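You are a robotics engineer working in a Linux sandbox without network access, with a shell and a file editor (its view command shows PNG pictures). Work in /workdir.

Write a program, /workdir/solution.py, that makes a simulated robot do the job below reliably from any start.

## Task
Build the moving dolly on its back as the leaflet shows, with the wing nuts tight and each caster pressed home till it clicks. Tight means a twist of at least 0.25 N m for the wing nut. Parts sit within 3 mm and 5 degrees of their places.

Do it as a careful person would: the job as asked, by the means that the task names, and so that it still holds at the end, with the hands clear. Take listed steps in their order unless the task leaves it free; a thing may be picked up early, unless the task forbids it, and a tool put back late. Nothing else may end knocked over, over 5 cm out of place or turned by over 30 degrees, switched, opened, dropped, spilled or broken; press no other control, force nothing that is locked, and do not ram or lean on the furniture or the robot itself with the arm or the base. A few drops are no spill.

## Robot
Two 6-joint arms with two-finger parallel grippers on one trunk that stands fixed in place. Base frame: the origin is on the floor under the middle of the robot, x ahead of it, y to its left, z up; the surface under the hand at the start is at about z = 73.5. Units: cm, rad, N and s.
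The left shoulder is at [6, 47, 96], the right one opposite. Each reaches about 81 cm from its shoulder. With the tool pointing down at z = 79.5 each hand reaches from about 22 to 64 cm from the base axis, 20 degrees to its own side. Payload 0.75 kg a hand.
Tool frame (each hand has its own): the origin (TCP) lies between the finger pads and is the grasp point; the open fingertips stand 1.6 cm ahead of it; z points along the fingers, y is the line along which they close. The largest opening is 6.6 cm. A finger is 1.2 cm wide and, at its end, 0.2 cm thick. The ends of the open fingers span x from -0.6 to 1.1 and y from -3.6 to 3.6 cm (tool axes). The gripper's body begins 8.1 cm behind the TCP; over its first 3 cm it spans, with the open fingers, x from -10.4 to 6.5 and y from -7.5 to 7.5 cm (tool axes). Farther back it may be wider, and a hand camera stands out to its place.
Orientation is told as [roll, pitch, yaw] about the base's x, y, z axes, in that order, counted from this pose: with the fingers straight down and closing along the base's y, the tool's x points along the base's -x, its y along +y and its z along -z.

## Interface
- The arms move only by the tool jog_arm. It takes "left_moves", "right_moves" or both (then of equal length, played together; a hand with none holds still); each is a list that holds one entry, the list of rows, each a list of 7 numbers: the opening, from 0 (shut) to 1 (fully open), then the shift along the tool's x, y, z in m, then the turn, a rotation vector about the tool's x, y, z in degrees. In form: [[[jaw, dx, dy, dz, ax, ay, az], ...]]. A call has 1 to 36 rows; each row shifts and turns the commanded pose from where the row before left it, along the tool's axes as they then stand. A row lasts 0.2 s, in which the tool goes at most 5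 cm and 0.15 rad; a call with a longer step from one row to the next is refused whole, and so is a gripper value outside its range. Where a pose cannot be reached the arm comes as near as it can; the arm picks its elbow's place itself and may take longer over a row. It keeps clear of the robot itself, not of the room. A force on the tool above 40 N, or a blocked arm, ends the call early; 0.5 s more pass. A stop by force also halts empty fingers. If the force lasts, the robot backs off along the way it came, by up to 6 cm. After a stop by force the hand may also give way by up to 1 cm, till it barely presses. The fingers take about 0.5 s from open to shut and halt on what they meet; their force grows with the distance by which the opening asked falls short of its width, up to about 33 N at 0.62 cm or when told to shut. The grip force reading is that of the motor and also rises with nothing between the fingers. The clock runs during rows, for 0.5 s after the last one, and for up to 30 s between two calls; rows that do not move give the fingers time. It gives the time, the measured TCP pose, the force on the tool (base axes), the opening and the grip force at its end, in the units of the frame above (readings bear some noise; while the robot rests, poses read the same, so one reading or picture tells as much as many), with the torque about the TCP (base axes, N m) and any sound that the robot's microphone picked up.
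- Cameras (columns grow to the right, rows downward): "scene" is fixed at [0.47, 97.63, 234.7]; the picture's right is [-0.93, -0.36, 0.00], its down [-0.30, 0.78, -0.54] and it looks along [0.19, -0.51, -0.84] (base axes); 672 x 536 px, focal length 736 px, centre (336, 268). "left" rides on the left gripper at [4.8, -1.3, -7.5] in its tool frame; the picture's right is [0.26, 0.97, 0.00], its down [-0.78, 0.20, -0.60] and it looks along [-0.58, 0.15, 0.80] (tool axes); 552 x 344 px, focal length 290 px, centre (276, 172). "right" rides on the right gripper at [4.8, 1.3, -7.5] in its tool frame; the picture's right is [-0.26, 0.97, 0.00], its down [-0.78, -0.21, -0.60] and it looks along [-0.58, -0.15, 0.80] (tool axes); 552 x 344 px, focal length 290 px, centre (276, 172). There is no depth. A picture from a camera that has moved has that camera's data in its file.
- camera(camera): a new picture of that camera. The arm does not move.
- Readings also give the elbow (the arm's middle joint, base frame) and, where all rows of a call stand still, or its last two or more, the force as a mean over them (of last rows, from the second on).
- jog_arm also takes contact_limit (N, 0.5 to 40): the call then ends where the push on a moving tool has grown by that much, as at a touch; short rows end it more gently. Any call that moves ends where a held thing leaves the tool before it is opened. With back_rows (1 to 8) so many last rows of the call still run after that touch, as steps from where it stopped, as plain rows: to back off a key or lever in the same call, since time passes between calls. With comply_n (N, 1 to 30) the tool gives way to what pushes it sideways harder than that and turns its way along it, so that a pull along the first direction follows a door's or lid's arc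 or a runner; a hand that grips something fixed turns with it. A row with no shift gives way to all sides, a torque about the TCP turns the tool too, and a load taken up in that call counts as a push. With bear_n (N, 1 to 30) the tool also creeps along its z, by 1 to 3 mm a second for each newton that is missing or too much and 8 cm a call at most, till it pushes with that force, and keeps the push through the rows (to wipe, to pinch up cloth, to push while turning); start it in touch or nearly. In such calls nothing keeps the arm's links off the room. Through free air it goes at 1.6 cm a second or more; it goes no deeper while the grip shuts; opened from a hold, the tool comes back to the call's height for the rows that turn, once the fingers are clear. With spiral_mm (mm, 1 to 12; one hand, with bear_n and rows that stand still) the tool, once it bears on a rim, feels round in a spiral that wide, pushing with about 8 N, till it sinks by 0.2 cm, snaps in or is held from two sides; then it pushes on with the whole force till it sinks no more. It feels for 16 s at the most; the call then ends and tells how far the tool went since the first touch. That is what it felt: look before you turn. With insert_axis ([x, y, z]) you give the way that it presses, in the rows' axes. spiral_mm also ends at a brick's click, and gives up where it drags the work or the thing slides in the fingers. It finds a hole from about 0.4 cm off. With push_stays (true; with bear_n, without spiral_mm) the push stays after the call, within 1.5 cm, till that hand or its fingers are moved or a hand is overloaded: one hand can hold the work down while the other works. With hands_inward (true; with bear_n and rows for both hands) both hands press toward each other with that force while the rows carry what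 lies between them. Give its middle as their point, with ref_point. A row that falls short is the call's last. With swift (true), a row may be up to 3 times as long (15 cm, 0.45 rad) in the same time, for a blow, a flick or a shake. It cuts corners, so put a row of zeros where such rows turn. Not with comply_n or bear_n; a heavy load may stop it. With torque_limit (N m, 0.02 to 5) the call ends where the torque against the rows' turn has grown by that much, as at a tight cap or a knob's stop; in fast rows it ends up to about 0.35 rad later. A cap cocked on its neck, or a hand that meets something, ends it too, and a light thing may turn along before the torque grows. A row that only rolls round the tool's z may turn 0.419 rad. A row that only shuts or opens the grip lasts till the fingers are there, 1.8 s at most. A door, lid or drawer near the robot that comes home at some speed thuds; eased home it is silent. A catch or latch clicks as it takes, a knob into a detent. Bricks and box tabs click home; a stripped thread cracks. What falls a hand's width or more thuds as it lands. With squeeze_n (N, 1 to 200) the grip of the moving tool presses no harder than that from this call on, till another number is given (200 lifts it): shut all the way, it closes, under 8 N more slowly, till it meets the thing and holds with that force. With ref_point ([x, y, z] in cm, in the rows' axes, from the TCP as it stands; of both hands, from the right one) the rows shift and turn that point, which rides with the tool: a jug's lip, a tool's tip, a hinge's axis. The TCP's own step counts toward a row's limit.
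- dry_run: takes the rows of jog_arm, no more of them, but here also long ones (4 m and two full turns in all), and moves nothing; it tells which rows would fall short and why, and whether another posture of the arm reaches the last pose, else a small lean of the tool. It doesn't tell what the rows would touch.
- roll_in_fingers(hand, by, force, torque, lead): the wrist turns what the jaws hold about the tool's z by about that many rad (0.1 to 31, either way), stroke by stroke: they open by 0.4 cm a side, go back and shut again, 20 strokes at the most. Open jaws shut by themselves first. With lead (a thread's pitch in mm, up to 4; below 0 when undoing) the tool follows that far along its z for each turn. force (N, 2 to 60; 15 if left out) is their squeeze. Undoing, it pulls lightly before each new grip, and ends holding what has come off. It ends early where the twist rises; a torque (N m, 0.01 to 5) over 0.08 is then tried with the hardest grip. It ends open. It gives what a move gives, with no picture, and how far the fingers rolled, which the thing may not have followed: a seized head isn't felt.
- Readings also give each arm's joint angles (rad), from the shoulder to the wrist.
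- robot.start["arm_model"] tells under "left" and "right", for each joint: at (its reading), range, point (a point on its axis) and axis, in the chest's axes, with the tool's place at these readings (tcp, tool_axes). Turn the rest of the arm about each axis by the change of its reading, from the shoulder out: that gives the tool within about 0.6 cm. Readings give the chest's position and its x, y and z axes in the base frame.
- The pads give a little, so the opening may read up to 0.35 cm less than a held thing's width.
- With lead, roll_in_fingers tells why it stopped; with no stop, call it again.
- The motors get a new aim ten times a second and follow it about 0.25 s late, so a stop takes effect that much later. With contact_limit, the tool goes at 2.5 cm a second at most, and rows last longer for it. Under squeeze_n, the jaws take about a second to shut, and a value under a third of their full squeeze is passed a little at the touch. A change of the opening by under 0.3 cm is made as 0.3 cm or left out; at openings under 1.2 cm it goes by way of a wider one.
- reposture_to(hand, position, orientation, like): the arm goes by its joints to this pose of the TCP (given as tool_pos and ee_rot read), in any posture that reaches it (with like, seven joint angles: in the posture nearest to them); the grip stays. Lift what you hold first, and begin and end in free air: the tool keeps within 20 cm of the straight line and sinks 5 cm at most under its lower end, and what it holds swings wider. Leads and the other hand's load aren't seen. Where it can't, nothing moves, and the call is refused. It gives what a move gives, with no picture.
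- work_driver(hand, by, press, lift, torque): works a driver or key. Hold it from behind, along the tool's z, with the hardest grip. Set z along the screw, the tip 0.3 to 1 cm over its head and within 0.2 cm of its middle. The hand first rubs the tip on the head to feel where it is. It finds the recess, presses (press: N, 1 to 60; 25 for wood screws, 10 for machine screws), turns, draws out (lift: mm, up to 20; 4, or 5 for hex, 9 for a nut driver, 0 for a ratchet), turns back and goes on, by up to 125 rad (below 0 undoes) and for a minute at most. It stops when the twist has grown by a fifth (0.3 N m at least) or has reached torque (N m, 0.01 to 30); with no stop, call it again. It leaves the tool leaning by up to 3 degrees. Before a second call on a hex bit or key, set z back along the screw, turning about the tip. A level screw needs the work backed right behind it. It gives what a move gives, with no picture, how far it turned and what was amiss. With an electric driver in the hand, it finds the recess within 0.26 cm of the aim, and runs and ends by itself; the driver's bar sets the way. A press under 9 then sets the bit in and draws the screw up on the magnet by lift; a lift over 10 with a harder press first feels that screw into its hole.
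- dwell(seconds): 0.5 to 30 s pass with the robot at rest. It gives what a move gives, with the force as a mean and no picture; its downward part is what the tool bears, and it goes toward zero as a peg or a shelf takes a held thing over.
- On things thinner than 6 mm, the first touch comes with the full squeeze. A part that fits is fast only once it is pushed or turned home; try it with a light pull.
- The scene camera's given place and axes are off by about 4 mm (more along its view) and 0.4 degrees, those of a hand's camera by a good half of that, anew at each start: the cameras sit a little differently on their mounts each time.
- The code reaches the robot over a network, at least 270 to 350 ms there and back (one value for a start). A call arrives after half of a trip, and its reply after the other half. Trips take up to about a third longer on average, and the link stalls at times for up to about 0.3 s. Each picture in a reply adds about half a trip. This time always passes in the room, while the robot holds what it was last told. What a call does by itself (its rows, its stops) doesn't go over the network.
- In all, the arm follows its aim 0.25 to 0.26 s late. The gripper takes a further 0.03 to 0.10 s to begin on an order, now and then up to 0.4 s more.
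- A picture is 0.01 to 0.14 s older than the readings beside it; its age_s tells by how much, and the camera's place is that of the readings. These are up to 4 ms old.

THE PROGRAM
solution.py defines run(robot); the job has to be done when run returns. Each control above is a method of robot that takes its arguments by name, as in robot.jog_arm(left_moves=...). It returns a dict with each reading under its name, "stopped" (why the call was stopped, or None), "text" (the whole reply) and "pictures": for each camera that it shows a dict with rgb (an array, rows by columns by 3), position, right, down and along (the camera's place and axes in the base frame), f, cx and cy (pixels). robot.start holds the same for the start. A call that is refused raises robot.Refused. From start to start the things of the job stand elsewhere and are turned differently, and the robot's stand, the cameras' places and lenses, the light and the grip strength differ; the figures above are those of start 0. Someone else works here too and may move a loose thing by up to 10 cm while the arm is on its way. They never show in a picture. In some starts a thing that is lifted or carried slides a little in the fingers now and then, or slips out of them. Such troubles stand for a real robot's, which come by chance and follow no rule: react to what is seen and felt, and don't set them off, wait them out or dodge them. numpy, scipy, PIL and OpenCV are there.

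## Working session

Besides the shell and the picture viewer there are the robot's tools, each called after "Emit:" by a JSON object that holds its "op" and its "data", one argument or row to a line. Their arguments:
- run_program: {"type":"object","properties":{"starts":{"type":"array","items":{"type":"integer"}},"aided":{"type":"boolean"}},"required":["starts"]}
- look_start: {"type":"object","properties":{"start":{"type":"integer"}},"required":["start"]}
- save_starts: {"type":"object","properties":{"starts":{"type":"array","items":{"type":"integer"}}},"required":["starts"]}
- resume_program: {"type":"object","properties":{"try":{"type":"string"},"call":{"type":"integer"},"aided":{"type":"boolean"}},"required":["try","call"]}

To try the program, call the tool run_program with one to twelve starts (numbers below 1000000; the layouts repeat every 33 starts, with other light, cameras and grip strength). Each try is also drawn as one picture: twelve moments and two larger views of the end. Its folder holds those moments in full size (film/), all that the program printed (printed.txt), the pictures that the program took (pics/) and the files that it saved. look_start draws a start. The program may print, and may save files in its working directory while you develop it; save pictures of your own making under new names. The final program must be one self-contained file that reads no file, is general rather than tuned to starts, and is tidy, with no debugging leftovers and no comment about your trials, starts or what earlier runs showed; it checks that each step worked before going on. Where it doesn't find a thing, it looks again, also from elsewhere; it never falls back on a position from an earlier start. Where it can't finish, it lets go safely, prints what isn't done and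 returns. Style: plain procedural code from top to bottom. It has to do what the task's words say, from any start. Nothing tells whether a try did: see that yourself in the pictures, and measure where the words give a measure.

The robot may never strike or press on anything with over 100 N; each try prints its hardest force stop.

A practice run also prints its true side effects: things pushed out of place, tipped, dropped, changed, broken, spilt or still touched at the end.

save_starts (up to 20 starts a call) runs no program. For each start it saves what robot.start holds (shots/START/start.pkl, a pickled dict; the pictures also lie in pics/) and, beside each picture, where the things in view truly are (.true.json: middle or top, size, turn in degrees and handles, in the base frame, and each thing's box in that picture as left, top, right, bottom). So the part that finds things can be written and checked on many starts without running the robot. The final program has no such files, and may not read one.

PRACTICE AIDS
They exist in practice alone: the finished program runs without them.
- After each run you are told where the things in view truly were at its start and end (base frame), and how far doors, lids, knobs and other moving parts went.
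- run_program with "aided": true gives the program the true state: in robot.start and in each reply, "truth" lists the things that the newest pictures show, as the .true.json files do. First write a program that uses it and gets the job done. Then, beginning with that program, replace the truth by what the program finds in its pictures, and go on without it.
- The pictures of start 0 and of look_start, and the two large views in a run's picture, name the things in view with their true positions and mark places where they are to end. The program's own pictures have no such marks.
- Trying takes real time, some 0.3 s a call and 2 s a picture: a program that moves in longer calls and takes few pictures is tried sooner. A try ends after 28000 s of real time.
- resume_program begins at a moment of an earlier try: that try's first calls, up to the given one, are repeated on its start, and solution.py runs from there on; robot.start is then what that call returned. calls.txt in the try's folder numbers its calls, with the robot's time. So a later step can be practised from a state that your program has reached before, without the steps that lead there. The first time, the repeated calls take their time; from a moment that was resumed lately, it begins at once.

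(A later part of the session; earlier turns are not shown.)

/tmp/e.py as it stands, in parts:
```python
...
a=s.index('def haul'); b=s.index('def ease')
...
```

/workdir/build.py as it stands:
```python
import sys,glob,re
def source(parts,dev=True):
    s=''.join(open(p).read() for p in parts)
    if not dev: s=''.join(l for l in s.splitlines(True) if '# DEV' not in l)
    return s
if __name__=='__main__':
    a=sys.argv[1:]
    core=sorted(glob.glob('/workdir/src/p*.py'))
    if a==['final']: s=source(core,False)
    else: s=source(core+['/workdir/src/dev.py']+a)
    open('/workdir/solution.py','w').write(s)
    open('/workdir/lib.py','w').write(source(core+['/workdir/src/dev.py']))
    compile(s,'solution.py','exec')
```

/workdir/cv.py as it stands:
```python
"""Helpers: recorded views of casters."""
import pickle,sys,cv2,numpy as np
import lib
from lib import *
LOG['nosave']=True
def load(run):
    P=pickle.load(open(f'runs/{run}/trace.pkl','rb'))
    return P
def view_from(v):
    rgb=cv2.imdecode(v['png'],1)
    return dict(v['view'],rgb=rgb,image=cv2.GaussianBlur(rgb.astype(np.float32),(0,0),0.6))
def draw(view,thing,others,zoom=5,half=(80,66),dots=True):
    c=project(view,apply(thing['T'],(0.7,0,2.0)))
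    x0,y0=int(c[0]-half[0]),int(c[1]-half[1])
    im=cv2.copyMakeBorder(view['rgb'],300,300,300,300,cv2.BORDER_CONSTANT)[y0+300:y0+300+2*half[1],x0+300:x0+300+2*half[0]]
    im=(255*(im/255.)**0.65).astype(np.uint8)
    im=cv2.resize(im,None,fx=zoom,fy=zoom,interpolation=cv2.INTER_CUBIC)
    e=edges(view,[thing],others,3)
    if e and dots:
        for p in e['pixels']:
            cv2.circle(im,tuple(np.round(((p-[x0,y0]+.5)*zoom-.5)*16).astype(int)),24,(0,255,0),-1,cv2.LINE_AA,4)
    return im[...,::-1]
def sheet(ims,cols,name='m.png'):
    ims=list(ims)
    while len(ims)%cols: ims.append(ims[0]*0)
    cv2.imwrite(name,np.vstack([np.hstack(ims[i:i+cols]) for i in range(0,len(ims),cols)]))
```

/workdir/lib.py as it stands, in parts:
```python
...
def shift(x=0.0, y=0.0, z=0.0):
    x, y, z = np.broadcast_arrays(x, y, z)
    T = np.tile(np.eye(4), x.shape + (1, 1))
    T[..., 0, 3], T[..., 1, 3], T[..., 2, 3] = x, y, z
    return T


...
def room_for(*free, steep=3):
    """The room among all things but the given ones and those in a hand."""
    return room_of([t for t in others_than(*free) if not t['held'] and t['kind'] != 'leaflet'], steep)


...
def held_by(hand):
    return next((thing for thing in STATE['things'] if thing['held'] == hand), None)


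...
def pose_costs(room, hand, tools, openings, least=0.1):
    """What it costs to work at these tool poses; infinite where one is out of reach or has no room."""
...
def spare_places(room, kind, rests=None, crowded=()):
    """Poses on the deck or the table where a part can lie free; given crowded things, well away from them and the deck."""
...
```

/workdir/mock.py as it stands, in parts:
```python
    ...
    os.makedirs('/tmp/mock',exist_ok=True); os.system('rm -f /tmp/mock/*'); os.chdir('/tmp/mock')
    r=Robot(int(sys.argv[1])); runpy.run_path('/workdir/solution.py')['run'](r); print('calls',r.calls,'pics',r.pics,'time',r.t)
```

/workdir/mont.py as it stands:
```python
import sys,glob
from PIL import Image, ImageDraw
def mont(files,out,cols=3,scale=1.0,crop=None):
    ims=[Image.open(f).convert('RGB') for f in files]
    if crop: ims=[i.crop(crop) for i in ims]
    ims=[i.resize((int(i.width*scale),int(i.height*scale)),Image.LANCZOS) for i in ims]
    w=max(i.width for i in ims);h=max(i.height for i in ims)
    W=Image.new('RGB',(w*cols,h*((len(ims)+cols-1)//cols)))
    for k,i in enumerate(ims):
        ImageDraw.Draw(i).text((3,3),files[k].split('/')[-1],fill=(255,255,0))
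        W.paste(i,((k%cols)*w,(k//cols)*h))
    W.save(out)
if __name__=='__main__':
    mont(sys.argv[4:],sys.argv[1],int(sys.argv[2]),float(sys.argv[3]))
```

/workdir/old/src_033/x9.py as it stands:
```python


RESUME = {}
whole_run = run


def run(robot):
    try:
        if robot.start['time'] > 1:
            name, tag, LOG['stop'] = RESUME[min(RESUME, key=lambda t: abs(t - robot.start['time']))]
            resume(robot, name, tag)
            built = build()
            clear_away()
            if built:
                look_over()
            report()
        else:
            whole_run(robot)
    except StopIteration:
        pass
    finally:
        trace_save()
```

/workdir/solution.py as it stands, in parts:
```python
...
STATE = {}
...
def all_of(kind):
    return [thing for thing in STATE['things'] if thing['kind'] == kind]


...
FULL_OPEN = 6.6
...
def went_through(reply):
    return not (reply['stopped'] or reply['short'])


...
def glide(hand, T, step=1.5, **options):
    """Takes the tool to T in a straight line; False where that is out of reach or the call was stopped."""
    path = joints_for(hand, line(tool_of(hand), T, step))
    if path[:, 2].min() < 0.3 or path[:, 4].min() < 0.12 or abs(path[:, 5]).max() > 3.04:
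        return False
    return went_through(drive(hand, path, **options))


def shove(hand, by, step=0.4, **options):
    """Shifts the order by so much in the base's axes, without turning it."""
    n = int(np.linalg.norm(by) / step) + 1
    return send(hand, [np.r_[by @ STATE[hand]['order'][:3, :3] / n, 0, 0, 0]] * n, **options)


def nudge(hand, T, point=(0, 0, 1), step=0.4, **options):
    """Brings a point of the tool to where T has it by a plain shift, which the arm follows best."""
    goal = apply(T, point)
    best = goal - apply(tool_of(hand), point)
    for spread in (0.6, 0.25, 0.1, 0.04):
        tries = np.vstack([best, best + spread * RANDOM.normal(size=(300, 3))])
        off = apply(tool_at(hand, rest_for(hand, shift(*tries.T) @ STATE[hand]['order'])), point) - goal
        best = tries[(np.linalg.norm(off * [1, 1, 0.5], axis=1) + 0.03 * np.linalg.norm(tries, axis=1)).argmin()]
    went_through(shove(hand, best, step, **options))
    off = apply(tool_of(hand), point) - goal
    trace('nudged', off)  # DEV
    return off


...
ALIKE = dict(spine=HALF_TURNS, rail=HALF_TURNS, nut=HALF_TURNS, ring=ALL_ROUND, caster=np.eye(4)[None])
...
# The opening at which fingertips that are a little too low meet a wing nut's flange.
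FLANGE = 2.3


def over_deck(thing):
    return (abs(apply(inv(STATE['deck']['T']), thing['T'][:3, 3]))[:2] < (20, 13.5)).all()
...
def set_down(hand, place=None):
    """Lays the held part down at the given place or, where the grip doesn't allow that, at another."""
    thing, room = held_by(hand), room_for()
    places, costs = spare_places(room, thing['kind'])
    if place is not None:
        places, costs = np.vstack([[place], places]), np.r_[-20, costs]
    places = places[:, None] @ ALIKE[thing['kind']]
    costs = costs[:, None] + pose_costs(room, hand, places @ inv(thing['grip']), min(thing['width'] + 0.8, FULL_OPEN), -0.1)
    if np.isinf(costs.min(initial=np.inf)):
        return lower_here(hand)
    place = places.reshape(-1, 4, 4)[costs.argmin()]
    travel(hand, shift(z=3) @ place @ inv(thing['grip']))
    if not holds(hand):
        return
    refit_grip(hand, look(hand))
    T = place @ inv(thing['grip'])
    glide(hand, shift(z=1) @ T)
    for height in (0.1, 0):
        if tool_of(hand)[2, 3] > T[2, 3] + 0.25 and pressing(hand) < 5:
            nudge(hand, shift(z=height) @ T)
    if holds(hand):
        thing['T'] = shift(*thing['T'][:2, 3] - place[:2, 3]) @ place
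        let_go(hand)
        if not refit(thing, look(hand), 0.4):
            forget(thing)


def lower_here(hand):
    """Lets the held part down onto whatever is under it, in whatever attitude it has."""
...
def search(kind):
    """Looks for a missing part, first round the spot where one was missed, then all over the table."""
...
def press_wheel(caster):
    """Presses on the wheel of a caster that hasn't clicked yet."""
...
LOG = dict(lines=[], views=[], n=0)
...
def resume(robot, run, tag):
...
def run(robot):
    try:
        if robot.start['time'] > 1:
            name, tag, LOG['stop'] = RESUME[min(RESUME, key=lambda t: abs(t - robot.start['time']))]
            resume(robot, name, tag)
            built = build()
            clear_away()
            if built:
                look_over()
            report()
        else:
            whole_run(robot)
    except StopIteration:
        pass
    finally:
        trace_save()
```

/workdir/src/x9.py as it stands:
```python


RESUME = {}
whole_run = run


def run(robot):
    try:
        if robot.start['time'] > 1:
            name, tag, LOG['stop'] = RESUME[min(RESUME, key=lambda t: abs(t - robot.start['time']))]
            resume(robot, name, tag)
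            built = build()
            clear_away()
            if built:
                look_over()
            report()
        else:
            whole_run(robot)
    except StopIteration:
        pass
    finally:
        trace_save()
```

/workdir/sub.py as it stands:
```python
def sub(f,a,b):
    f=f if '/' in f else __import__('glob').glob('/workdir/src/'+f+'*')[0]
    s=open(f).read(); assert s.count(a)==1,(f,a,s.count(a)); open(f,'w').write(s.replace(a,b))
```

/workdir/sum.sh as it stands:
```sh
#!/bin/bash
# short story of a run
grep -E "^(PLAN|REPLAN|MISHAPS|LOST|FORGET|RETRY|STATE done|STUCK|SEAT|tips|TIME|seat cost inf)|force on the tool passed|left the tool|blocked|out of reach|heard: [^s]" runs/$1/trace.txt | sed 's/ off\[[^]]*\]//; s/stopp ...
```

```bash
cd /workdir && python3 mont.py m.png 2 0.8 runs/034_start123/f138.jpg runs/034_start123/f139.jpg runs/034_start123/f140.jpg runs/034_start123/f142.jpg; grep -h "^view [0-9]* nut nut" runs/03[1-4]_start*/trace.txt | awk '{split($5,a,"/"); b=int(a[1]*10); c[b]++} END{for(k=0;k<=10;k++) print k/10, c[k]+0}' | tr '\n' ';'
```

```text
0 0;0.1 0;0.2 1;0.3 3;0.4 22;0.5 126;0.6 151;0.7 220;0.8 89;0.9 3;1 0;
```

View /workdir/m.png

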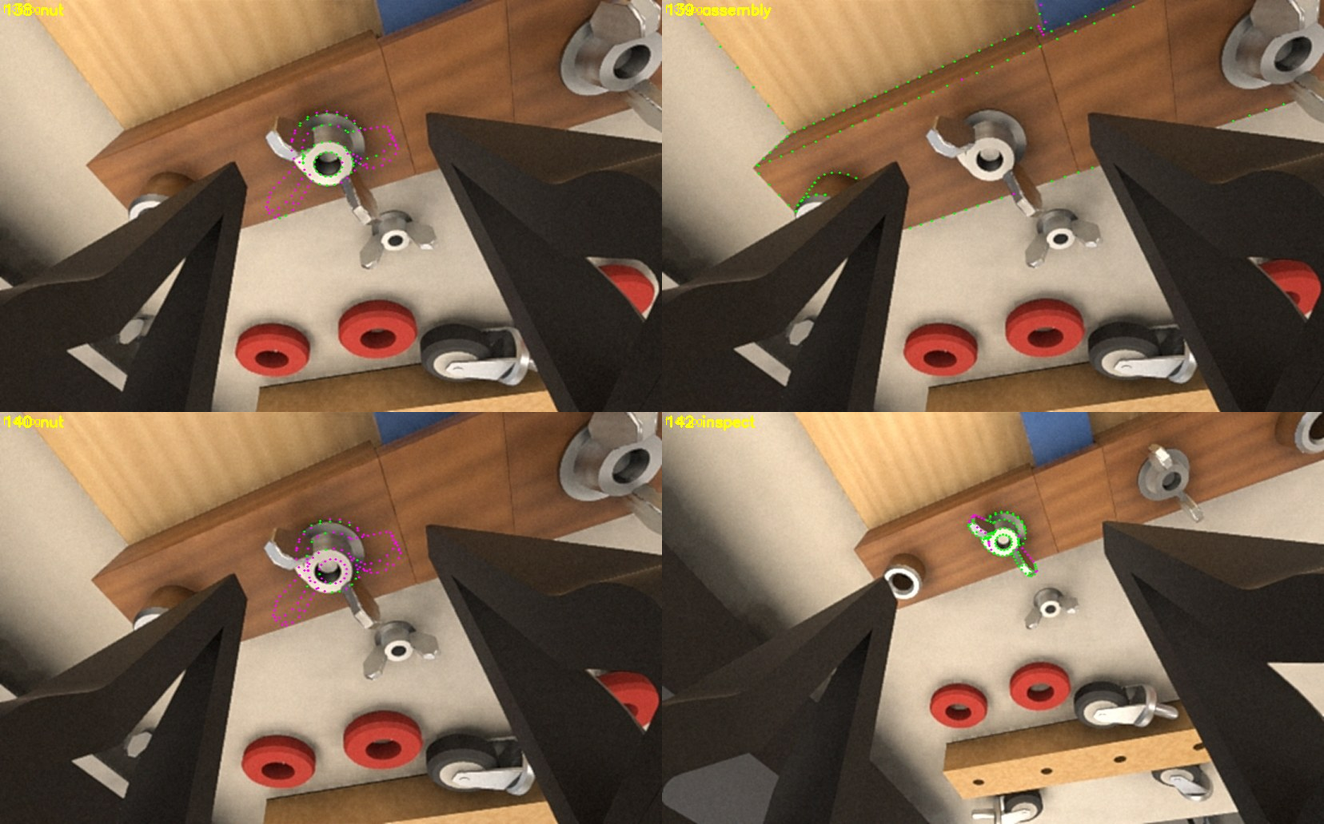

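```bash
cd /workdir && python3 - <<'E'
from sub import sub
sub('p9','''    if kind == 'nut' and not fast:
        STATE['doubts'].append('a wing nut is on its stud but did not get tight')
    if kind == 'caster' and not fast and not press_wheel(thing):
        STATE['doubts'].append('a caster was pressed hard but not heard to click')
    return True
''','''    if kind == 'nut' and not fast:
        thing['seat'] = None  # Till it is tight it counts as loose, and is taken hold of again.
    if kind == 'caster' and not fast and not press_wheel(thing):
        STATE['doubts'].append('a caster was pressed hard but not heard to click')
    return thing['seat'] is not None
''')
E
cat res.py; python3 res.py 034_start123:done5:done5 ; python3 - <<'E'
s=open('/workdir/solution.py').read()
s=s.replace("            resume(robot, name, tag)\n","            resume(robot, name, tag)\n            min(all_of('nut'), key=lambda t: np.hypot(*(t['T'][:2,3]-[37.1,-16.4])))['seat'] = None\n")
open('/workdir/solution.py','w').write(s)
E
tail -30 solution.py
```

```text
"""res.py RUN_startS:tag ... -> sets RESUME in x9.py, builds, prints the calls to resume from"""
import sys,re,os
R={}
for a in sys.argv[1:]:
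    run,tag,stop=(a+':').split(':')[:3]
    lines=open(f'runs/{run}/trace.txt').read().split('\n')
    n=[int(l.split()[-1]) for l in lines if l.startswith('STATE '+tag+' call')][-1]
    calls=[l.split() for l in open(f'runs/{run}/calls.txt') if l[0].isdigit()]
    base=[l for l in lines if l.startswith('BASE')]
    if base:
        t0=float(base[0].split()[1]); k=min(range(len(calls)),key=lambda i:abs(float(calls[i][1])-t0)); n+=int(calls[k][0])
    t=[float(c[1]) for c in calls if int(c[0])==n][0]
    R[t]=(run,tag,stop); print(run,tag,'call',n,'time',t)
s=open('src/x9.py').read()
open('src/x9.py','w').write(re.sub(r'RESUME = .*',f'RESUME = {R}',s,count=1))
os.system('python3 build.py src/x9.py')
034_start123 done5 call 433 time 977.8
        yaw = np.radians(t['yaw'])
        T = flat_at(*t['centre'][:2], yaw) @ shift(z={'spine': 0.8, 'ring': 0.7}.get(kind, 0))
        if kind == 'caster':
            T = shift(*t['centre']) @ rz(yaw) @ rx(np.radians(t['tilt'])) @ shift(-1.05, 0, -1.7)
        if not any(o['kind'] == kind and apart(o['T'], T) < 1 for o in out):
            out.append(new_thing(kind, T))
    return out


RESUME = {977.8: ('034_start123', 'done5', 'done5')}
whole_run = run


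def run(robot):
    try:
        if robot.start['time'] > 1:
            name, tag, LOG['stop'] = RESUME[min(RESUME, key=lambda t: abs(t - robot.start['time']))]
            resume(robot, name, tag)
            min(all_of('nut'), key=lambda t: np.hypot(*(t['T'][:2,3]-[37.1,-16.4])))['seat'] = None
            built = build()
            clear_away()
            if built:
                look_over()
            report()
        else:
            whole_run(robot)
    except StopIteration:
        pass
    finally:
        trace_save()
```

Emit:
{"op": "resume_program", "data": {
  "try": "034_start123",
  "call": 433,
  "aided": true
}}

```text
start 123: the program ran to its end; ended at 1019 s after 25 calls; force stops 1, the hardest at 40 N; side effects: none; picture: runs/035_start123/film.png
truly, at the start (base frame, cm): dolly deck middle [37.9, -0.8, 76.1], turned -84.0 degrees; dolly spine middle [19.0, 0.2, 74.3], turned -91.0 degrees; dolly rail middle [32.1, 26.4, 75.7], turned 90.0 degrees; dolly rail middle [37.6, 39.9, 75.7], turned -63.0 degrees; bumper ring middle [27.5, -33.8, 74.2], turned -85.0 degrees; bumper ring middle [64.3, -37.7, 74.2], turned 151.0 degrees; bumper ring middle [35.6, -33.4, 74.2], turned -84.0 degrees; bumper ring middle [50.4, -34.2, 74.2], turned -90.0 degrees; stem caster middle [47.8, -52.2, 75.1], turned -170.0 degrees; wing nut middle [38.4, -24.7, 74.7], turned 10.0 degrees; stem caster middle [26.7, -52.9, 75.1], turned 72.0 degrees; wing nut middle [54.4, -27.1, 74.7], turned 8.0 degrees; stem caster middle [42.6, -37.4, 75.2], turned -121.0 degrees; wing nut middle [46.0, -24.6, 74.7], turned -89.0 degrees; stem caster middle [69.7, -27.5, 75.1], turned 79.0 degrees; caster stand middle [37.5, -43.0, 75.2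], turned -90.0 degrees
truly, at the end (base frame, cm): dolly deck middle [40.2, 0.4, 76.1], turned -86.0 degrees; dolly spine middle [40.3, 0.5, 76.1], turned -86.0 degrees; dolly rail middle [41.3, -16.1, 77.5], turned -86.0 degrees; dolly rail middle [39.3, 17.0, 77.5], turned 93.0 degrees; bumper ring middle [27.5, -33.8, 74.2], turned -85.0 degrees; bumper ring middle [64.3, -37.7, 74.2], turned 151.0 degrees; bumper ring middle [35.6, -33.4, 74.2], turned -84.0 degrees; bumper ring middle [50.4, -34.2, 74.2], turned -90.0 degrees; wing nut middle [19.7, -29.0, 74.7], turned -87.0 degrees; stem caster middle [47.8, -52.2, 75.1], turned -170.0 degrees; wing nut middle [38.4, -24.7, 74.7], turned 10.0 degrees; stem caster middle [26.7, -52.9, 75.1], turned 72.0 degrees; wing nut middle [45.5, -15.9, 79.3], turned 115.0 degrees; stem caster middle [42.6, -37.4, 75.2], turned -121.0 degrees; wing nut middle [37.1, -16.4, 79.3], turned 87.0 degrees; stem caster middle [69.7, -27.5, 75.1], turned 79.0 degrees
```

```bash
cd /workdir && cut -c1-170 runs/035_start123/trace.txt | grep -v -E "^(refit|view|deck moved|moved|nudged|travel)" | head -50; echo; for s in 64 99 102 111 114 116 118 50 67 68 70; do echo "== $s: $(./sum.sh 034_start$s | grep -v -E '^(PLAN|done|TIME|tips)' | cut -c1-60 | sed 's/\[[^]]*\]//g' | tr '\n' ';' | cut -c1-420)"; done
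```

```text
BASE 977.8
PLAN nut [ 36.81 -16.32  78.13] right cost 0.5 width 1.6 roll 0.00 lean 0 own 0 None
   r981 [36.67 -16.38 84.62] off[-0.06 0.06 0.01] w6.57/0 F[-1 0 1] Mz0.04 [0.7 0.5] 
   r987 [37.02 -16.22 83.03] off[0.06 0.09 0.16] w3.07/0 F[1 0 3] Mz-0.01 [1.0 1.1] 
   r989 [36.84 -16.40 81.62] off[0.04 0.03 0.16] w3.07/0 F[2 0 3] Mz-0.03 [1.0 1.1] 
   r991 [36.91 -16.35 80.33] off[0.04 0.01 0.06] w3.07/0 F[1 0 2] Mz-0.02 [0.8 0.9] 
   r992 [36.90 -16.37 80.24] off[0.04 -0.02 0.01] w1.52/33 F[1 -0 4] Mz0.03 [1.1 1.2] 
   r993 [36.89 -16.36 80.25] off[0.00 0.00 0.00] w1.52/33 F[-1 -1 -2] Mz-0.03 [-0.1 -0.6] 
   r994 [36.88 -16.36 80.26] off[0.02 0.02 -0.16] w1.52/33 F[1 1 -12] Mz0.03 [-1.5 -1.6] 
pull 0.01 [-1.53 -1.59]
   r995 [36.89 -16.36 80.25] off[0.00 0.00 0.00] w1.49/34 F[3 2 1] Mz-0.01 [0.4 1.0] 
CAUGHT [ 0.06  0.03  0.05  0.    0.   -0.06]
STATE nut5 in call 10
   r997 [36.89 -16.36 80.25] off[0.00 0.00 0.00] w5.80/0 F[-0 -2 1] Mz-0.04 [0.7 0.1] 
nut [0.049, 0.078, -0.011, -0.001, 0.004, 0.013] height 0.01
   r999 [36.94 -16.30 81.16] off[-0.08 -0.00 -0.05] w5.80/0 F[0 -1 -4] Mz-0.01 [-0.8 -1.1] 
   r1000 [36.99 -16.38 81.19] off[0.03 -0.03 0.00] w5.80/0 F[-1 -1 -2] Mz0.06 [-0.3 -1.0] 
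   r1003 [37.08 -16.39 81.23] off[0.01 -0.01 0.00] w5.80/0 F[-1 -2 -2] Mz0.04 [-0.0 -0.7] 
   r1008 [37.09 -16.39 81.27] off[0.02 -0.05 0.00] w2.70/0 F[-0 1 1] Mz-0.05 [0.6 0.7] stopped in row 18 (right hand): the torque grew by the amount asked
   r1009 [37.07 -16.40 81.27] off[0.00 -0.00 0.00] w2.73/1 F[-1 -3 -0] Mz0.03 [0.5 -0.4] 
   r1010 [37.07 -16.41 81.28] off[0.00 -0.00 0.00] w2.76/1 F[-2 -3 -1] Mz0.17 [0.3 -0.8] 
   r1011 [37.09 -16.41 81.29] off[0.01 -0.01 0.00] w2.76/1 F[2 1 4] Mz0.37 [1.1 1.3] 
   r1012 [37.09 -16.41 81.29] off[0.00 -0.00 0.00] w2.76/1 F[1 0 5] Mz0.47 [1.2 1.4] 
stroke 0 height 0.19 True
   r1013 [37.17 -16.38 81.28] off[0.03 0.03 -0.00] w2.70/0 F[3 2 1] Mz-0.05 [0.5 1.1] 
   r1015 [37.16 -16.39 81.27] off[0.04 0.04 -0.00] w5.80/0 F[2 1 -0] Mz-0.05 [0.2 0.4] 
   r1016 [37.08 -16.38 85.90] off[0.00 0.00 0.00] w5.80/0 F[-1 -0 -5] Mz0.02 [-1.0 -1.2] 
   r1018 [35.50 -17.78 88.73] off[0.32 0.33 0.08] w6.60/0 F[5 7 -2] Mz0.04 [-0.9 1.1] 
inspect [-0.015, -0.054, -0.008, 0.0, -0.0, 0.013] 0.83/105 astray 0.06
inspect [0.026, -0.103, 0.138, -0.004, -0.005, 0.001] 0.84/105 astray 0.18
STATE done5 call 25
TIME cpu 7 jog 41 camera 2

== 64: FORGET nut ;FORGET caster ;FORGET caster ;MISHAPS 1;
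== 99: MISHAPS 1;REPLAN;MISHAPS 1;RETRY;
== 102: 
== 111: FORGET nut ;RETRY;RETRY;seat cost inf;MISHAPS 1;
== 114: FORGET nut ;MISHAPS 1;MISHAPS 1;LOST nut;MISHAPS 1;RETRY;seat cost inf;MISHAPS 1;RETRY;seat cost inf;MISHAPS 2;REPLAN;MISHAPS 3;
== 116: STUCK spine ;MISHAPS 1;RETRY;RETRY;
== 118: RETRY;
== 50: STUCK spine ;MISHAPS 1;
== 67:  l1035  w1.43/34 F Mz0.01 [0.5 1.;STUCK caster ;MISHAPS 1;STUCK caster ;MISHAPS 2;STUCK caster ;MISHAPS 3;STUCK caster ;MISHAPS 4;MISHAPS 4;MISHAPS 4;MISHAPS 4; r1847  w6.60/0 F Mz-0.06 [1.0 1.; r1848  w6.60/0 F Mz-0.07 [1.0 0.;MISHAPS 4;MISHAPS 4;MISHAPS 4;REPLAN;MISHAPS 5;STUCK caster ;MISHAPS 6;MISHAPS 6;
== 68:  r278  w0.00/26 F Mz-0.01 [0.8 0.7;LOST spine;MISHAPS 1;STUCK spine ;MISHAPS 2; r416  w0.00/26 F Mz-0.01 ;LOST rail;MISHAPS 1;FORGET nut ;MISHAPS 1;MISHAPS 1;REPLAN;MISHAPS 1;
== 70: FORGET nut ;MISHAPS 1;FORGET nut ;MISHAPS 2;
```

```bash
cd /workdir && ./sum.sh 034_start67 | cut -c1-150 | sed -n '/done11/,$p'; grep -E "^free" runs/034_start67/trace.txt; ./sum.sh 034_start114 | cut -c1-150 | sed -n '/done3/,$p'
```

```text
done11 call 687
PLAN caster [ 53.21 -49.2 75.46] right cost 8.0 width 5.0 roll 0.13 lean 56 own 95
done12 call 720
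PLAN caster [ 70.01 -34.94 75.47] right cost 10.1 width 5.0 roll 0.13 lean 50 own 95
done13 call 752
PLAN caster [ 30.19 -49.29 75.42] right cost 21.9 width 5.0 lean 6 own 94 (array([32.31, -4.9 , 77.33]), np.float64(95.0))
PLAN caster [32.33 -4.95 77.24] left cost 9.2 width 5.0 roll 0.13 lean 46 own 94
done14 call 801
STUCK caster [ 30.99 -43.27 75.45]
tips right 1.4856031798036338 11.999999999999966
MISHAPS 1
STUCK caster [ 31.05 -43.34 74.83]
tips right 1.249889748693609 11.999999999999966
MISHAPS 2
STUCK caster [ 31.03 -43.3 75.26]
tips right 2.872540997453949 11.999999999999966
MISHAPS 3
STUCK caster [ 30.29 -43.24 74.88]
tips right 1.3721455196906065 11.999999999999966
MISHAPS 4
PLAN caster [ 30.41 -43.35 75.28] right cost 27.8 width 5.0 roll -0.13 lean 9 own 98 (array([32.27, -4.96, 77.3 ]), np.float6
MISHAPS 4
PLAN caster [ 30.48 -43.42 75.53] right cost 26.4 width 5.0 roll -0.13 lean 8 own 98 (array([32.27, -4.96, 77.3 ]), np.float6
MISHAPS 4
PLAN caster [ 30.46 -43.36 75.47] right cost 26.8 width 5.0 roll -0.13 lean 8 own 98 (array([32.27, -4.96, 77.3 ]), np.float6
MISHAPS 4
PLAN caster [ 30.29 -43.31 75.46] right cost 27.9 width 5.0 roll -0.13 lean 8 own 98 (array([46. , -8. , 77.29]), np.float64(
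 r1847 [26.13 -43.59 76.01] w6.60/0 F[2 1 4] Mz-0.06 [1.0 1.1] right hand out of reach, approached as far as the arm can: row
 r1848 [26.10 -43.60 76.00] w6.60/0 F[1 1 4] Mz-0.07 [1.0 0.9] right hand out of reach, approached as far as the arm can: row
MISHAPS 4
PLAN caster [ 30.53 -43.17 75.43] right cost 31.0 width 5.0 roll -0.13 lean 8 own 98 (array([32.4 , -1.46, 77.3 ]), np.float6
MISHAPS 4
PLAN caster [ 30.74 -43.3 75.45] right cost 30.5 width 5.0 roll -0.13 lean 7 own 99 (array([32.27, -4.96, 77.3 ]), np.float64
MISHAPS 4
PLAN caster [ 30.99 -43.28 75.5 ] right cost 41.7 width 5.0 roll -0.25 lean 27 own 99 (array([35. , 10. , 77.29]), np.float64
REPLAN
MISHAPS 5
STUCK caster [ 30.97 -43.26 75.4 ]
tips right 1.787530768355062 11.999999999999966
MISHAPS 6
PLAN caster [ 30.04 -43.23 75.32] right cost 27.5 width 5.0 lean 8 own 98 (array([33.67, -5.01, 77.3 ]), np.float64(95.0))
MISHAPS 6
PLAN caster [33.71 -5.06 77.24] left cost 12.2 width 5.0 roll -0.13 lean 48 own 94
done15 call 1005
TIME cpu 240 jog 1954 camera 154
free caster 2.7083376853655716 inf [-1.73 -1.    0.  ] [2. 0. 0.]
free caster 6.541149724211611 inf [-0. -2.  0.] [2. 0. 0.]
free caster 3.113877302261414 8.689572779921955 [-2.  0.  0.] [-2.  0.  0.]
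free caster 7.325938017578515 inf [ 0.52 -1.93  0.  ] [2. 0. 0.]
free caster 2.7894101667234867 5.124289800786873 [-1.41 -1.41  0.  ] [-2.  0.  0.]
done3 call 187
PLAN nut [ 60.8 -56.08 73.46] right cost 0.7 width 1.6 lean 0 own 0
FORGET nut [ 60.8 -56.08 73.51]
MISHAPS 1
PLAN nut [ 40.11 -30.01 73.51] right cost 2.3 width 1.6 lean 0 own 0
done4 call 279
PLAN nut [ 62.97 -37.84 73.51] right cost 2.8 width 1.6 lean 0 own 0
done5 call 360
PLAN nut [ 25.67 -35.72 73.5 ] right cost 7.7 width 1.6 lean 20 own 0 (array([35.55, 0.58, 75.22]), np.float64(0.0))
PLAN nut [35.73 0.72 75.24] left cost 0.7 width 1.6 lean 0 own 0
done6 call 466
PLAN nut [ 65.47 -48.65 73.51] right cost 7.5 width 1.6 lean 10 own 0 (array([35.36, 0.45, 75.3 ]), np.float64(0.0))
MISHAPS 1
PLAN nut [ 66.02 -48. 73.64] right cost 8.5 width 1.6 lean 17 own 3 (array([35.36, 0.45, 75.3 ]), np.float64(0.0))
LOST nut
MISHAPS 1
PLAN nut [35.19 0.3 75.3 ] left cost 1.1 width 1.6 lean 0 own 0
done7 call 593
PLAN ring [ 56.1 -39.58 74.13] right cost 0.5 width 5.6 lean 0 own 0
done8 call 623
PLAN ring [ 46.91 -31.79 74.16] right cost 0.8 width 5.6 lean 10 own 0
done9 call 646
PLAN ring [ 39.1 -40.46 74.19] right cost 7.4 width 5.6 lean 10 own 0 (array([24. , -2. , 74.2]), np.float64(0.0))
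PLAN ring [24.16 -1.95 74.25] left cost 1.2 width 5.6 lean 10 own 0
done10 call 688
PLAN ring [ 70.12 -42.95 74.18] right cost 2.8 width 5.6 lean 20 own 0
done11 call 714
PLAN caster [ 33.09 -53.72 76.05] right cost 0.6 width 5.0 lean 16 own 16
done12 call 749
PLAN caster [ 22.24 -54.32 75.4 ] right cost 8.6 width 5.0 roll -0.13 lean 45 own 95
RETRY
seat cost inf
MISHAPS 1
PLAN caster [ 34.78 -60.32 75.35] right cost 9.7 width 5.0 roll -0.13 lean 44 own 95
RETRY
seat cost inf
MISHAPS 2
PLAN caster [ 35.13 -38.18 75.37] right cost 10.1 width 5.0 lean 46 own 99
REPLAN
MISHAPS 3
PLAN caster [ 24.44 -20.17 75.5 ] right cost 11.9 width 5.0 lean 46 own 98
done13 call 842
PLAN caster [ 35.03 -38.08 75.34] right cost 17.9 width 5.0 lean 47 own 99
done14 call 873
PLAN caster [ 34.08 -30.59 75.44] right cost 18.5 width 5.0 lean 10 own 93 (array([ 37.69, -14.43, 77.23]), np.float64(95.0))
PLAN caster [ 37.63 -14.4 77.28] right cost 8.7 width 5.0 lean 56 own 94
done15 call 920
TIME cpu 290 jog 2130 camera 141
```

```bash
cd /workdir && awk '/^STATE done14/{p=1} p' runs/034_start67/trace.txt | grep -v -E "^(deck moved|moved|travel|nudged|refit (stand|ring))" | cut -c1-150 | sed -n 1,120p
```

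```text
STATE done14 call 801
STUCK caster [ 30.99 -43.27  75.45]
free caster 2.7083376853655716 inf [-1.73 -1.    0.  ] [2. 0. 0.]
tips right 1.4856031798036338 11.999999999999966
   l1642 [27.26 51.98 100.09] off[0.26 -0.02 0.09] w6.60/0 F[5 1 0] Mz-0.04 [-1.1 1.0] 
   r1644 [28.36 -43.42 82.55] off[0.00 -0.04 0.02] w6.58/0 F[1 -0 3] Mz0.08 [1.0 1.0] 
view 269 refit caster 0.81/138
   r1646 [28.31 -43.35 82.46] off[0.00 -0.01 0.00] w0.00/26 F[0 -0 2] Mz0.01 [1.0 0.8] 
   r1648 [28.14 -43.56 79.35] off[0.24 0.08 0.13] w0.00/26 F[1 0 3] Mz-0.05 [0.9 0.8] 
   r1650 [27.65 -43.62 77.96] off[0.02 0.05 -0.01] w0.00/26 F[2 1 2] Mz-0.01 [0.5 1.0] 
   r1651 [27.66 -43.64 77.82] off[0.10 0.01 0.44] w0.00/25 F[-2 -1 33] Mz-0.03 [2.7 2.5] 
   r1653 [26.72 -44.16 77.82] off[0.12 0.03 -0.03] w0.00/26 F[3 1 -2] Mz-0.09 [-0.1 1.1] 
   r1654 [25.78 -44.54 77.46] off[0.06 0.05 0.01] w0.00/25 F[4 1 -2] Mz-0.03 [-0.4 1.1] 
   r1655 [25.91 -44.54 77.45] off[0.08 0.01 -0.02] w0.00/26 F[4 1 -1] Mz-0.02 [-0.1 1.1] 
   r1657 [26.58 -44.30 81.72] off[-0.26 -0.06 -0.16] w0.00/26 F[-1 -0 -4] Mz0.06 [-0.8 -1.1] 
   r1659 [26.64 -44.25 81.80] off[-0.00 0.00 0.00] w6.58/0 F[-1 -0 -4] Mz-0.05 [-0.7 -1.0] 
   r1661 [28.95 -44.29 92.52] off[0.07 0.02 -0.02] w6.58/0 F[-2 0 -4] Mz-0.01 [-0.6 -1.2] 
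view 270 refit caster 0.81/134
MISHAPS 1
STUCK caster [ 31.05 -43.34  74.83]
free caster 6.541149724211611 inf [-0. -2.  0.] [2. 0. 0.]
tips right 1.249889748693609 11.999999999999966
   r1670 [28.81 -43.97 82.27] off[0.10 -0.07 0.09] w6.58/0 F[1 -0 3] Mz0.10 [1.0 1.0] 
view 271 refit caster 0.82/136
   r1672 [28.75 -44.00 82.15] off[0.00 -0.03 0.00] w0.00/22 F[0 1 3] Mz-0.01 [1.0 0.9] 
   r1673 [27.86 -43.80 79.41] off[0.16 0.02 0.23] w0.00/22 F[2 -1 2] Mz0.08 [0.7 1.0] 
   r1675 [27.67 -43.82 78.02] off[0.09 0.00 0.04] w0.00/23 F[1 -0 3] Mz0.05 [0.9 1.0] 
   r1676 [27.65 -43.82 77.83] off[0.05 0.02 0.39] w0.00/23 F[-2 0 25] Mz0.04 [2.3 2.0] 
   r1678 [27.73 -44.40 77.90] off[0.06 0.35 -0.00] w0.00/23 F[2 4 11] Mz-0.09 [1.6 1.8] 
   r1680 [27.51 -45.66 77.84] off[0.06 0.07 -0.01] w0.00/23 F[2 1 -2] Mz-0.09 [-0.3 0.7] 
   r1681 [27.44 -45.75 77.85] off[0.00 -0.01 -0.00] w0.00/23 F[3 0 -2] Mz0.00 [-0.5 0.6] 
   r1682 [28.31 -45.81 82.18] off[-0.06 0.01 -0.07] w0.00/23 F[0 -0 -6] Mz-0.06 [-1.0 -1.0] 
   r1684 [28.35 -45.91 82.22] off[0.00 -0.01 -0.00] w6.60/0 F[-0 -0 -4] Mz-0.05 [-1.0 -1.1] 
   r1686 [30.33 -45.17 92.23] off[-0.09 -0.06 -0.15] w6.60/0 F[1 0 -5] Mz-0.01 [-1.1 -1.1] 
view 272 refit caster 0.81/152
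MISHAPS 2
STUCK caster [ 31.03 -43.3   75.26]
free caster 3.113877302261414 8.689572779921955 [-2.  0.  0.] [-2.  0.  0.]
tips right 2.872540997453949 11.999999999999966
   r1695 [35.67 -44.56 79.84] off[-0.04 0.05 0.13] w6.60/0 F[-4 -0 3] Mz0.02 [1.0 -0.9] 
view 273 refit caster 0.81/49
   r1697 [35.79 -44.59 79.82] off[-0.04 0.01 0.01] w0.00/26 F[-5 0 1] Mz0.02 [0.9 -1.1] 
   r1698 [35.16 -44.15 76.60] off[0.10 -0.00 0.06] w0.00/26 F[1 -0 1] Mz0.03 [0.6 0.6] 
   r1700 [34.85 -44.14 75.45] off[0.08 0.01 0.10] w0.00/26 F[1 -0 3] Mz0.05 [1.0 0.9] 
   r1702 [33.65 -44.14 75.09] off[0.09 0.00 0.03] w0.00/26 F[8 0 -3] Mz0.05 [-0.6 1.4] 
   r1703 [32.56 -44.13 75.11] off[0.00 0.00 0.00] w0.00/26 F[6 -1 -3] Mz0.09 [-0.6 1.2] 
   r1704 [32.54 -44.14 75.11] off[-0.00 -0.00 -0.00] w0.00/26 F[5 0 0] Mz0.06 [0.2 1.3] 
   r1706 [33.28 -44.54 79.42] off[-0.09 0.08 -0.07] w0.00/26 F[-1 -0 -6] Mz-0.03 [-1.0 -1.2] 
   r1708 [33.37 -44.61 79.50] off[0.00 0.00 0.00] w6.60/0 F[2 0 -4] Mz-0.04 [-1.0 -0.4] 
   r1710 [31.75 -45.14 92.12] off[0.01 -0.00 -0.07] w6.60/0 F[1 0 -4] Mz-0.03 [-1.0 -1.0] 
view 274 refit caster 0.84/158
MISHAPS 3
STUCK caster [ 30.29 -43.24  74.88]
free caster 7.325938017578515 inf [ 0.52 -1.93  0.  ] [2. 0. 0.]
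tips right 1.3721455196906065 11.999999999999966
   r1719 [28.00 -43.81 82.22] off[0.08 -0.03 0.07] w6.60/0 F[6 0 -3] Mz-0.05 [-1.0 1.0] 
view 275 refit caster 0.81/136
   r1721 [28.00 -43.78 82.21] off[0.00 -0.00 -0.00] w0.00/24 F[6 1 -3] Mz0.00 [-1.0 1.1] 
   r1723 [27.30 -43.71 79.31] off[0.05 -0.03 0.09] w0.00/24 F[2 -1 3] Mz0.05 [0.9 1.0] 
   r1724 [27.18 -43.72 77.99] off[0.15 0.01 0.03] w0.00/23 F[1 1 5] Mz0.08 [1.1 1.1] 
   r1726 [27.15 -43.74 77.81] off[0.22 0.03 0.44] w0.00/24 F[0 -1 34] Mz0.10 [2.8 2.9] 
   r1727 [26.95 -44.68 78.00] off[-0.07 0.00 -0.03] w0.00/24 F[-0 0 -1] Mz-0.05 [0.1 -0.1] 
   r1729 [26.85 -45.53 77.82] off[-0.34 0.07 0.04] w0.00/24 F[-4 0 2] Mz-0.12 [0.9 -1.1] 
   r1730 [26.75 -45.53 77.83] off[0.00 -0.00 -0.00] w0.00/24 F[4 -0 -4] Mz-0.02 [-0.8 1.0] 
   r1732 [27.77 -45.42 82.15] off[-0.04 0.11 -0.07] w0.00/24 F[-0 0 -6] Mz0.03 [-1.0 -1.1] 
   r1733 [27.84 -45.40 82.23] off[-0.00 0.00 0.00] w6.58/0 F[-0 0 -4] Mz-0.05 [-0.7 -0.9] 
   r1735 [30.20 -45.07 92.38] off[-0.16 -0.06 -0.16] w6.58/0 F[0 -0 -6] Mz-0.03 [-1.1 -1.2] 
view 276 refit caster 0.82/150
MISHAPS 4
PLAN caster [ 30.41 -43.35  75.28] right cost 27.8 width 5.0 roll -0.13 lean 9 own 98 (array([32.27, -4.96, 77.3 ]), np.float64(95.0))
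   r1747 [27.10 -43.06 80.16] off[0.22 0.11 0.12] w6.58/0 F[2 -0 3] Mz-0.07 [0.8 1.0] 
refit caster [ 30.41 -43.22  75.37] by 0.16 share 0.77 match 0.92 seen 115 doubt 0.03 lean 98
view 277 take_in 
view 278 refit caster 0.92/115
   r1751 [26.49 -43.29 78.26] off[-0.08 0.04 0.05] w6.58/0 F[2 0 4] Mz-0.04 [1.0 1.1] 
view 279 refit caster 0.90/117
   r1753 [26.43 -43.53 76.83] off[-0.00 -0.00 -0.00] w6.58/0 F[-2 0 2] Mz-0.07 [0.7 -0.7] 
   r1755 [26.41 -43.66 75.64] off[0.10 0.02 0.02] w6.58/0 F[2 0 4] Mz-0.05 [1.0 1.0] 
   r1757 [26.39 -43.68 75.62] off[0.00 0.00 0.00] w4.90/33 F[0 -0 6] Mz-0.03 [1.2 0.9] 
   r1758 [26.34 -43.80 80.11] off[0.02 -0.11 -0.01] w4.90/33 F[-2 0 -7] Mz0.06 [-1.0 -1.3] 
view 280 grip caster 0.88/107
slid 1 [0.04, -0.06, 0.0, -0.0, 0.0, -0.0]
   r1762 [26.36 -43.69 75.74] off[-0.03 0.17 0.04] w4.90/33 F[1 0 2] Mz-0.06 [0.9 0.8] 
   r1763 [26.46 -43.75 75.71] off[0.04 -0.04 -0.00] w5.98/0 F[1 1 3] Mz-0.05 [0.9 1.0] 
   r1765 [26.97 -43.30 80.02] off[-0.04 -0.09 -0.13] w5.98/0 F[-1 -1 -5] Mz0.05 [-0.8 -1.0] 
MISHAPS 4
   r1768 [35.30 -52.84 98.05] off[-0.09 0.16 -0.00] w6.60/0 F[0 0 -4] Mz0.01 [-0.8 -1.1] 
view 281 take_in 
found caster [ 30.48 -43.42  75.53] score 1.04 match 0.86 seen 188 doubt 0.09 lean 98
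PLAN caster [ 30.48 -43.42  75.53] right cost 26.4 width 5.0 roll -0.13 lean 8 own 98 (array([32.27, -4.96, 77.3 ]), np.float64(95.0))
   r1777 [27.08 -43.24 79.96] off[0.29 -0.05 0.00] w6.60/0 F[2 1 3] Mz-0.06 [0.8 1.1] 
refit caster [ 30.45 -43.3   75.38] by 0.19 share 0.80 match 0.96 seen 119 doubt 0.02 lean 98
view 282 take_in 
view 283 refit caster 0.96/119
   r1782 [26.68 -43.55 78.19] off[0.11 -0.09 0.04] w6.60/0 F[2 1 4] Mz-0.03 [1.0 1.2] 
view 284 refit caster 0.98/123
   r1784 [26.47 -43.53 77.07] off[-0.00 -0.00 0.14] w6.60/0 F[2 1 3] Mz-0.05 [0.7 1.0] 
   r1786 [26.23 -43.71 75.58] off[0.04 0.02 -0.01] w6.60/0 F[1 0 3] Mz-0.06 [0.8 0.8] 
   r1788 [26.19 -43.70 75.49] off[0.04 0.02 -0.01] w4.88/33 F[2 1 8] Mz-0.04 [1.2 1.3] 
   r1789 [26.10 -43.78 79.91] off[-0.08 -0.01 -0.07] w4.88/33 F[-1 0 -6] Mz0.05 [-0.9 -1.0] 
view 285 grip caster 0.87/108
slid 1 [0.05, -0.05, -0.01, 0.0, 0.0, 0.01]
   r1793 [26.14 -43.64 75.65] off[0.00 0.14 0.11] w4.88/33 F[1 0 2] Mz-0.04 [0.8 0.5] 
   r1794 [26.19 -43.75 75.67] off[0.04 -0.14 0.02] w5.98/0 F[0 0 1] Mz0.08 [0.7 0.7] 
   r1796 [26.74 -43.29 80.11] off[-0.02 -0.05 -0.04] w5.98/0 F[-0 -0 -5] Mz0.06 [-0.8 -0.9] 
MISHAPS 4
   r1799 [31.37 -49.99 91.55] off[-0.09 0.02 -0.10] w6.58/0 F[-0 0 -5] Mz-0.01 [-0.8 -1.1] 
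view 286 take_in 
found caster [ 30.46 -43.36  75.47] score 1.11 match 0.92 seen 175 doubt 0.07 lean 98
PLAN caster [ 30.46 -43.36  75.47] right cost 26.8 width 5.0 roll -0.13 lean 8 own 98 (array([32.27, -4.96, 77.3 ]), np.float64(95.0))
   r1808 [26.95 -42.97 80.25] off[0.09 0.02 0.09] w6.58/0 F[0 1 2] Mz-0.05 [0.6 0.4] 
refit caster [ 30.42 -43.26  75.38] by 0.14 share 0.77 match 0.98 seen 118 doubt 0.03 lean 98
view 287 take_in 
view 288 refit caster 0.98/118
   r1813 [26.50 -43.30 78.13] off[-0.01 0.06 0.02] w6.58/0 F[2 2 4] Mz0.03 [1.0 1.2] 
view 289 refit caster 0.98/120
   r1815 [26.44 -43.51 76.86] off[0.00 -0.00 0.00] w6.58/0 F[-2 0 3] Mz-0.08 [0.9 -0.5] 
   r1816 [26.42 -43.61 75.67] off[0.09 0.02 0.03] w6.58/0 F[1 1 3] Mz-0.03 [0.8 0.8] 
   r1818 [26.40 -43.62 75.66] off[-0.00 0.01 -0.00] w4.90/33 F[1 2 6] Mz-0.04 [1.1 1.1] 
   r1819 [26.26 -43.71 80.14] off[-0.15 -0.08 -0.06] w4.90/33 F[1 0 -6] Mz0.05 [-1.0 -0.8] 
```

```bash
cd /workdir && cat > t_sd.py <<'E'
from cv import *
P=load('034_start67')
STATE.update(pickle.loads(P['states']['done14']))
V={v['n']:v for v in P['views']}
for n in (280,285,290):
    v=V[n]
    if v['tag']!='grip': print(n,v['tag']); continue
    STATE['things']=v['things']; STATE['deck']=v['things'][0]
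    thing=held_by('right'); thing['grip']=inv(v['view']['tool'])@v['used'][0]['T']
    room=room_for(); places,costs=spare_places(room,'caster')
    for drop in (0,0.2,0.4,0.6):
        c=pose_costs(room,'right',shift(z=drop)@places@inv(thing['grip']),5.8,-0.1)
        print(n,drop,np.isfinite(c).sum(),c.min().round(1))
E
python3 t_sd.py
```

```text
280 0 0 inf
280 0.2 0 inf
280 0.4 69 2.1
280 0.6 73 0.5
285 0 0 inf
285 0.2 0 inf
285 0.4 33 6.7
285 0.6 76 1.1
290 0 0 inf
290 0.2 26 9.0
290 0.4 71 1.4
290 0.6 74 0.4
```

```bash
cd /workdir && python3 - <<'E'
from sub import sub
sub('p8','''    places = places[:, None] @ ALIKE[thing['kind']]
    costs = costs[:, None] + pose_costs(room, hand, places @ inv(thing['grip']), min(thing['width'] + 0.8, FULL_OPEN), -0.1)
    if np.isinf(costs.min(initial=np.inf)):
        return lower_here(hand)
    place = places.reshape(-1, 4, 4)[costs.argmin()]
''','''    places, opening = places[:, None] @ ALIKE[thing['kind']], min(thing['width'] + 0.8, FULL_OPEN)
    costs = np.array([costs[:, None] + 20 * drop + pose_costs(room, hand, shift(z=drop) @ places @ inv(thing['grip']), opening, -0.1)
                      for drop in DROPS])
    if np.isinf(costs.min(initial=np.inf)):
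        return lower_here(hand)
    d, k, alike = np.unravel_index(costs.argmin(), costs.shape)
    place = places[k, alike]
''')
sub('p8','''    T = place @ inv(thing['grip'])
    glide(hand, shift(z=1) @ T)''','''    T = shift(z=DROPS[d]) @ place @ inv(thing['grip'])
    glide(hand, shift(z=1) @ T)''')
sub('p8','''FLANGE = 2.3
''','''FLANGE = 2.3
# How far over a top a part may be let go, where the fingertips would otherwise meet that top first.
DROPS = (0, 0.5)
''')
sub('p5',"    went_through(shove(hand, best, step, **options))\n","    shove(hand, best, step, **options)\n")
E
python3 res.py; python3 build.py final; wc solution.py; cat > lint.py <<'E'
import ast,sys,re,collections
src=open('/workdir/solution.py').read(); tree=ast.parse(src)
loads=collections.Counter(n.id for n in ast.walk(tree) if isinstance(n,ast.Name) and isinstance(n.ctx,ast.Load))
top=[]
for n in tree.body:
    if isinstance(n,ast.FunctionDef): top.append(n.name)
    elif isinstance(n,ast.Assign): top+=[m.id for t in n.targets for m in ast.walk(t) if isinstance(m,ast.Name) and isinstance(m.ctx,ast.Store)]
    elif isinstance(n,(ast.Import,ast.ImportFrom)): top+=[a.asname or a.name for a in n.names]
print('unused top:',[t for t in top if not loads[t]])
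print('defined twice:',[t for t,c in collections.Counter(top).items() if c>1])
import builtins,symtable
def walk(t):
    for s in t.get_symbols():
        if s.is_global() and s.is_referenced() and s.get_name() not in top and not hasattr(builtins,s.get_name()): print('undefined',t.get_name(),s.get_name())
    for c in t.get_children(): walk(c)
walk(symtable.symtable(src,'s','exec'))
for f in ast.walk(tree):
    if isinstance(f,ast.FunctionDef):
        st={n.id for n in ast.walk(f) if isinstance(n,ast.Name) and isinstance(n.ctx,ast.Store)}|{a.arg for a in f.args.args}
        ld={n.id for n in ast.walk(f) if isinstance(n,ast.Name) and isinstance(n.ctx,ast.Load)}
        if st-ld-{'_'}: print('unused in',f.name,st-ld-{'_'})
print('long lines:',sum(len(l)>140 for l in src.splitlines()),max(map(len,src.splitlines())))
print([l for l in src.splitlines() if re.search(r'trace|Counted|DEV|pickle|open\(|truth|LOG',l)])
E
python3 lint.py
```

```text
  2318  14615 110724 solution.py
unused top: ['run']
defined twice: []
undefined top kind
undefined top shape
undefined top s
undefined top corners
undefined top side
undefined top degrees
unused in viewpoint {'hand'}
long lines: 6 155
[]
```

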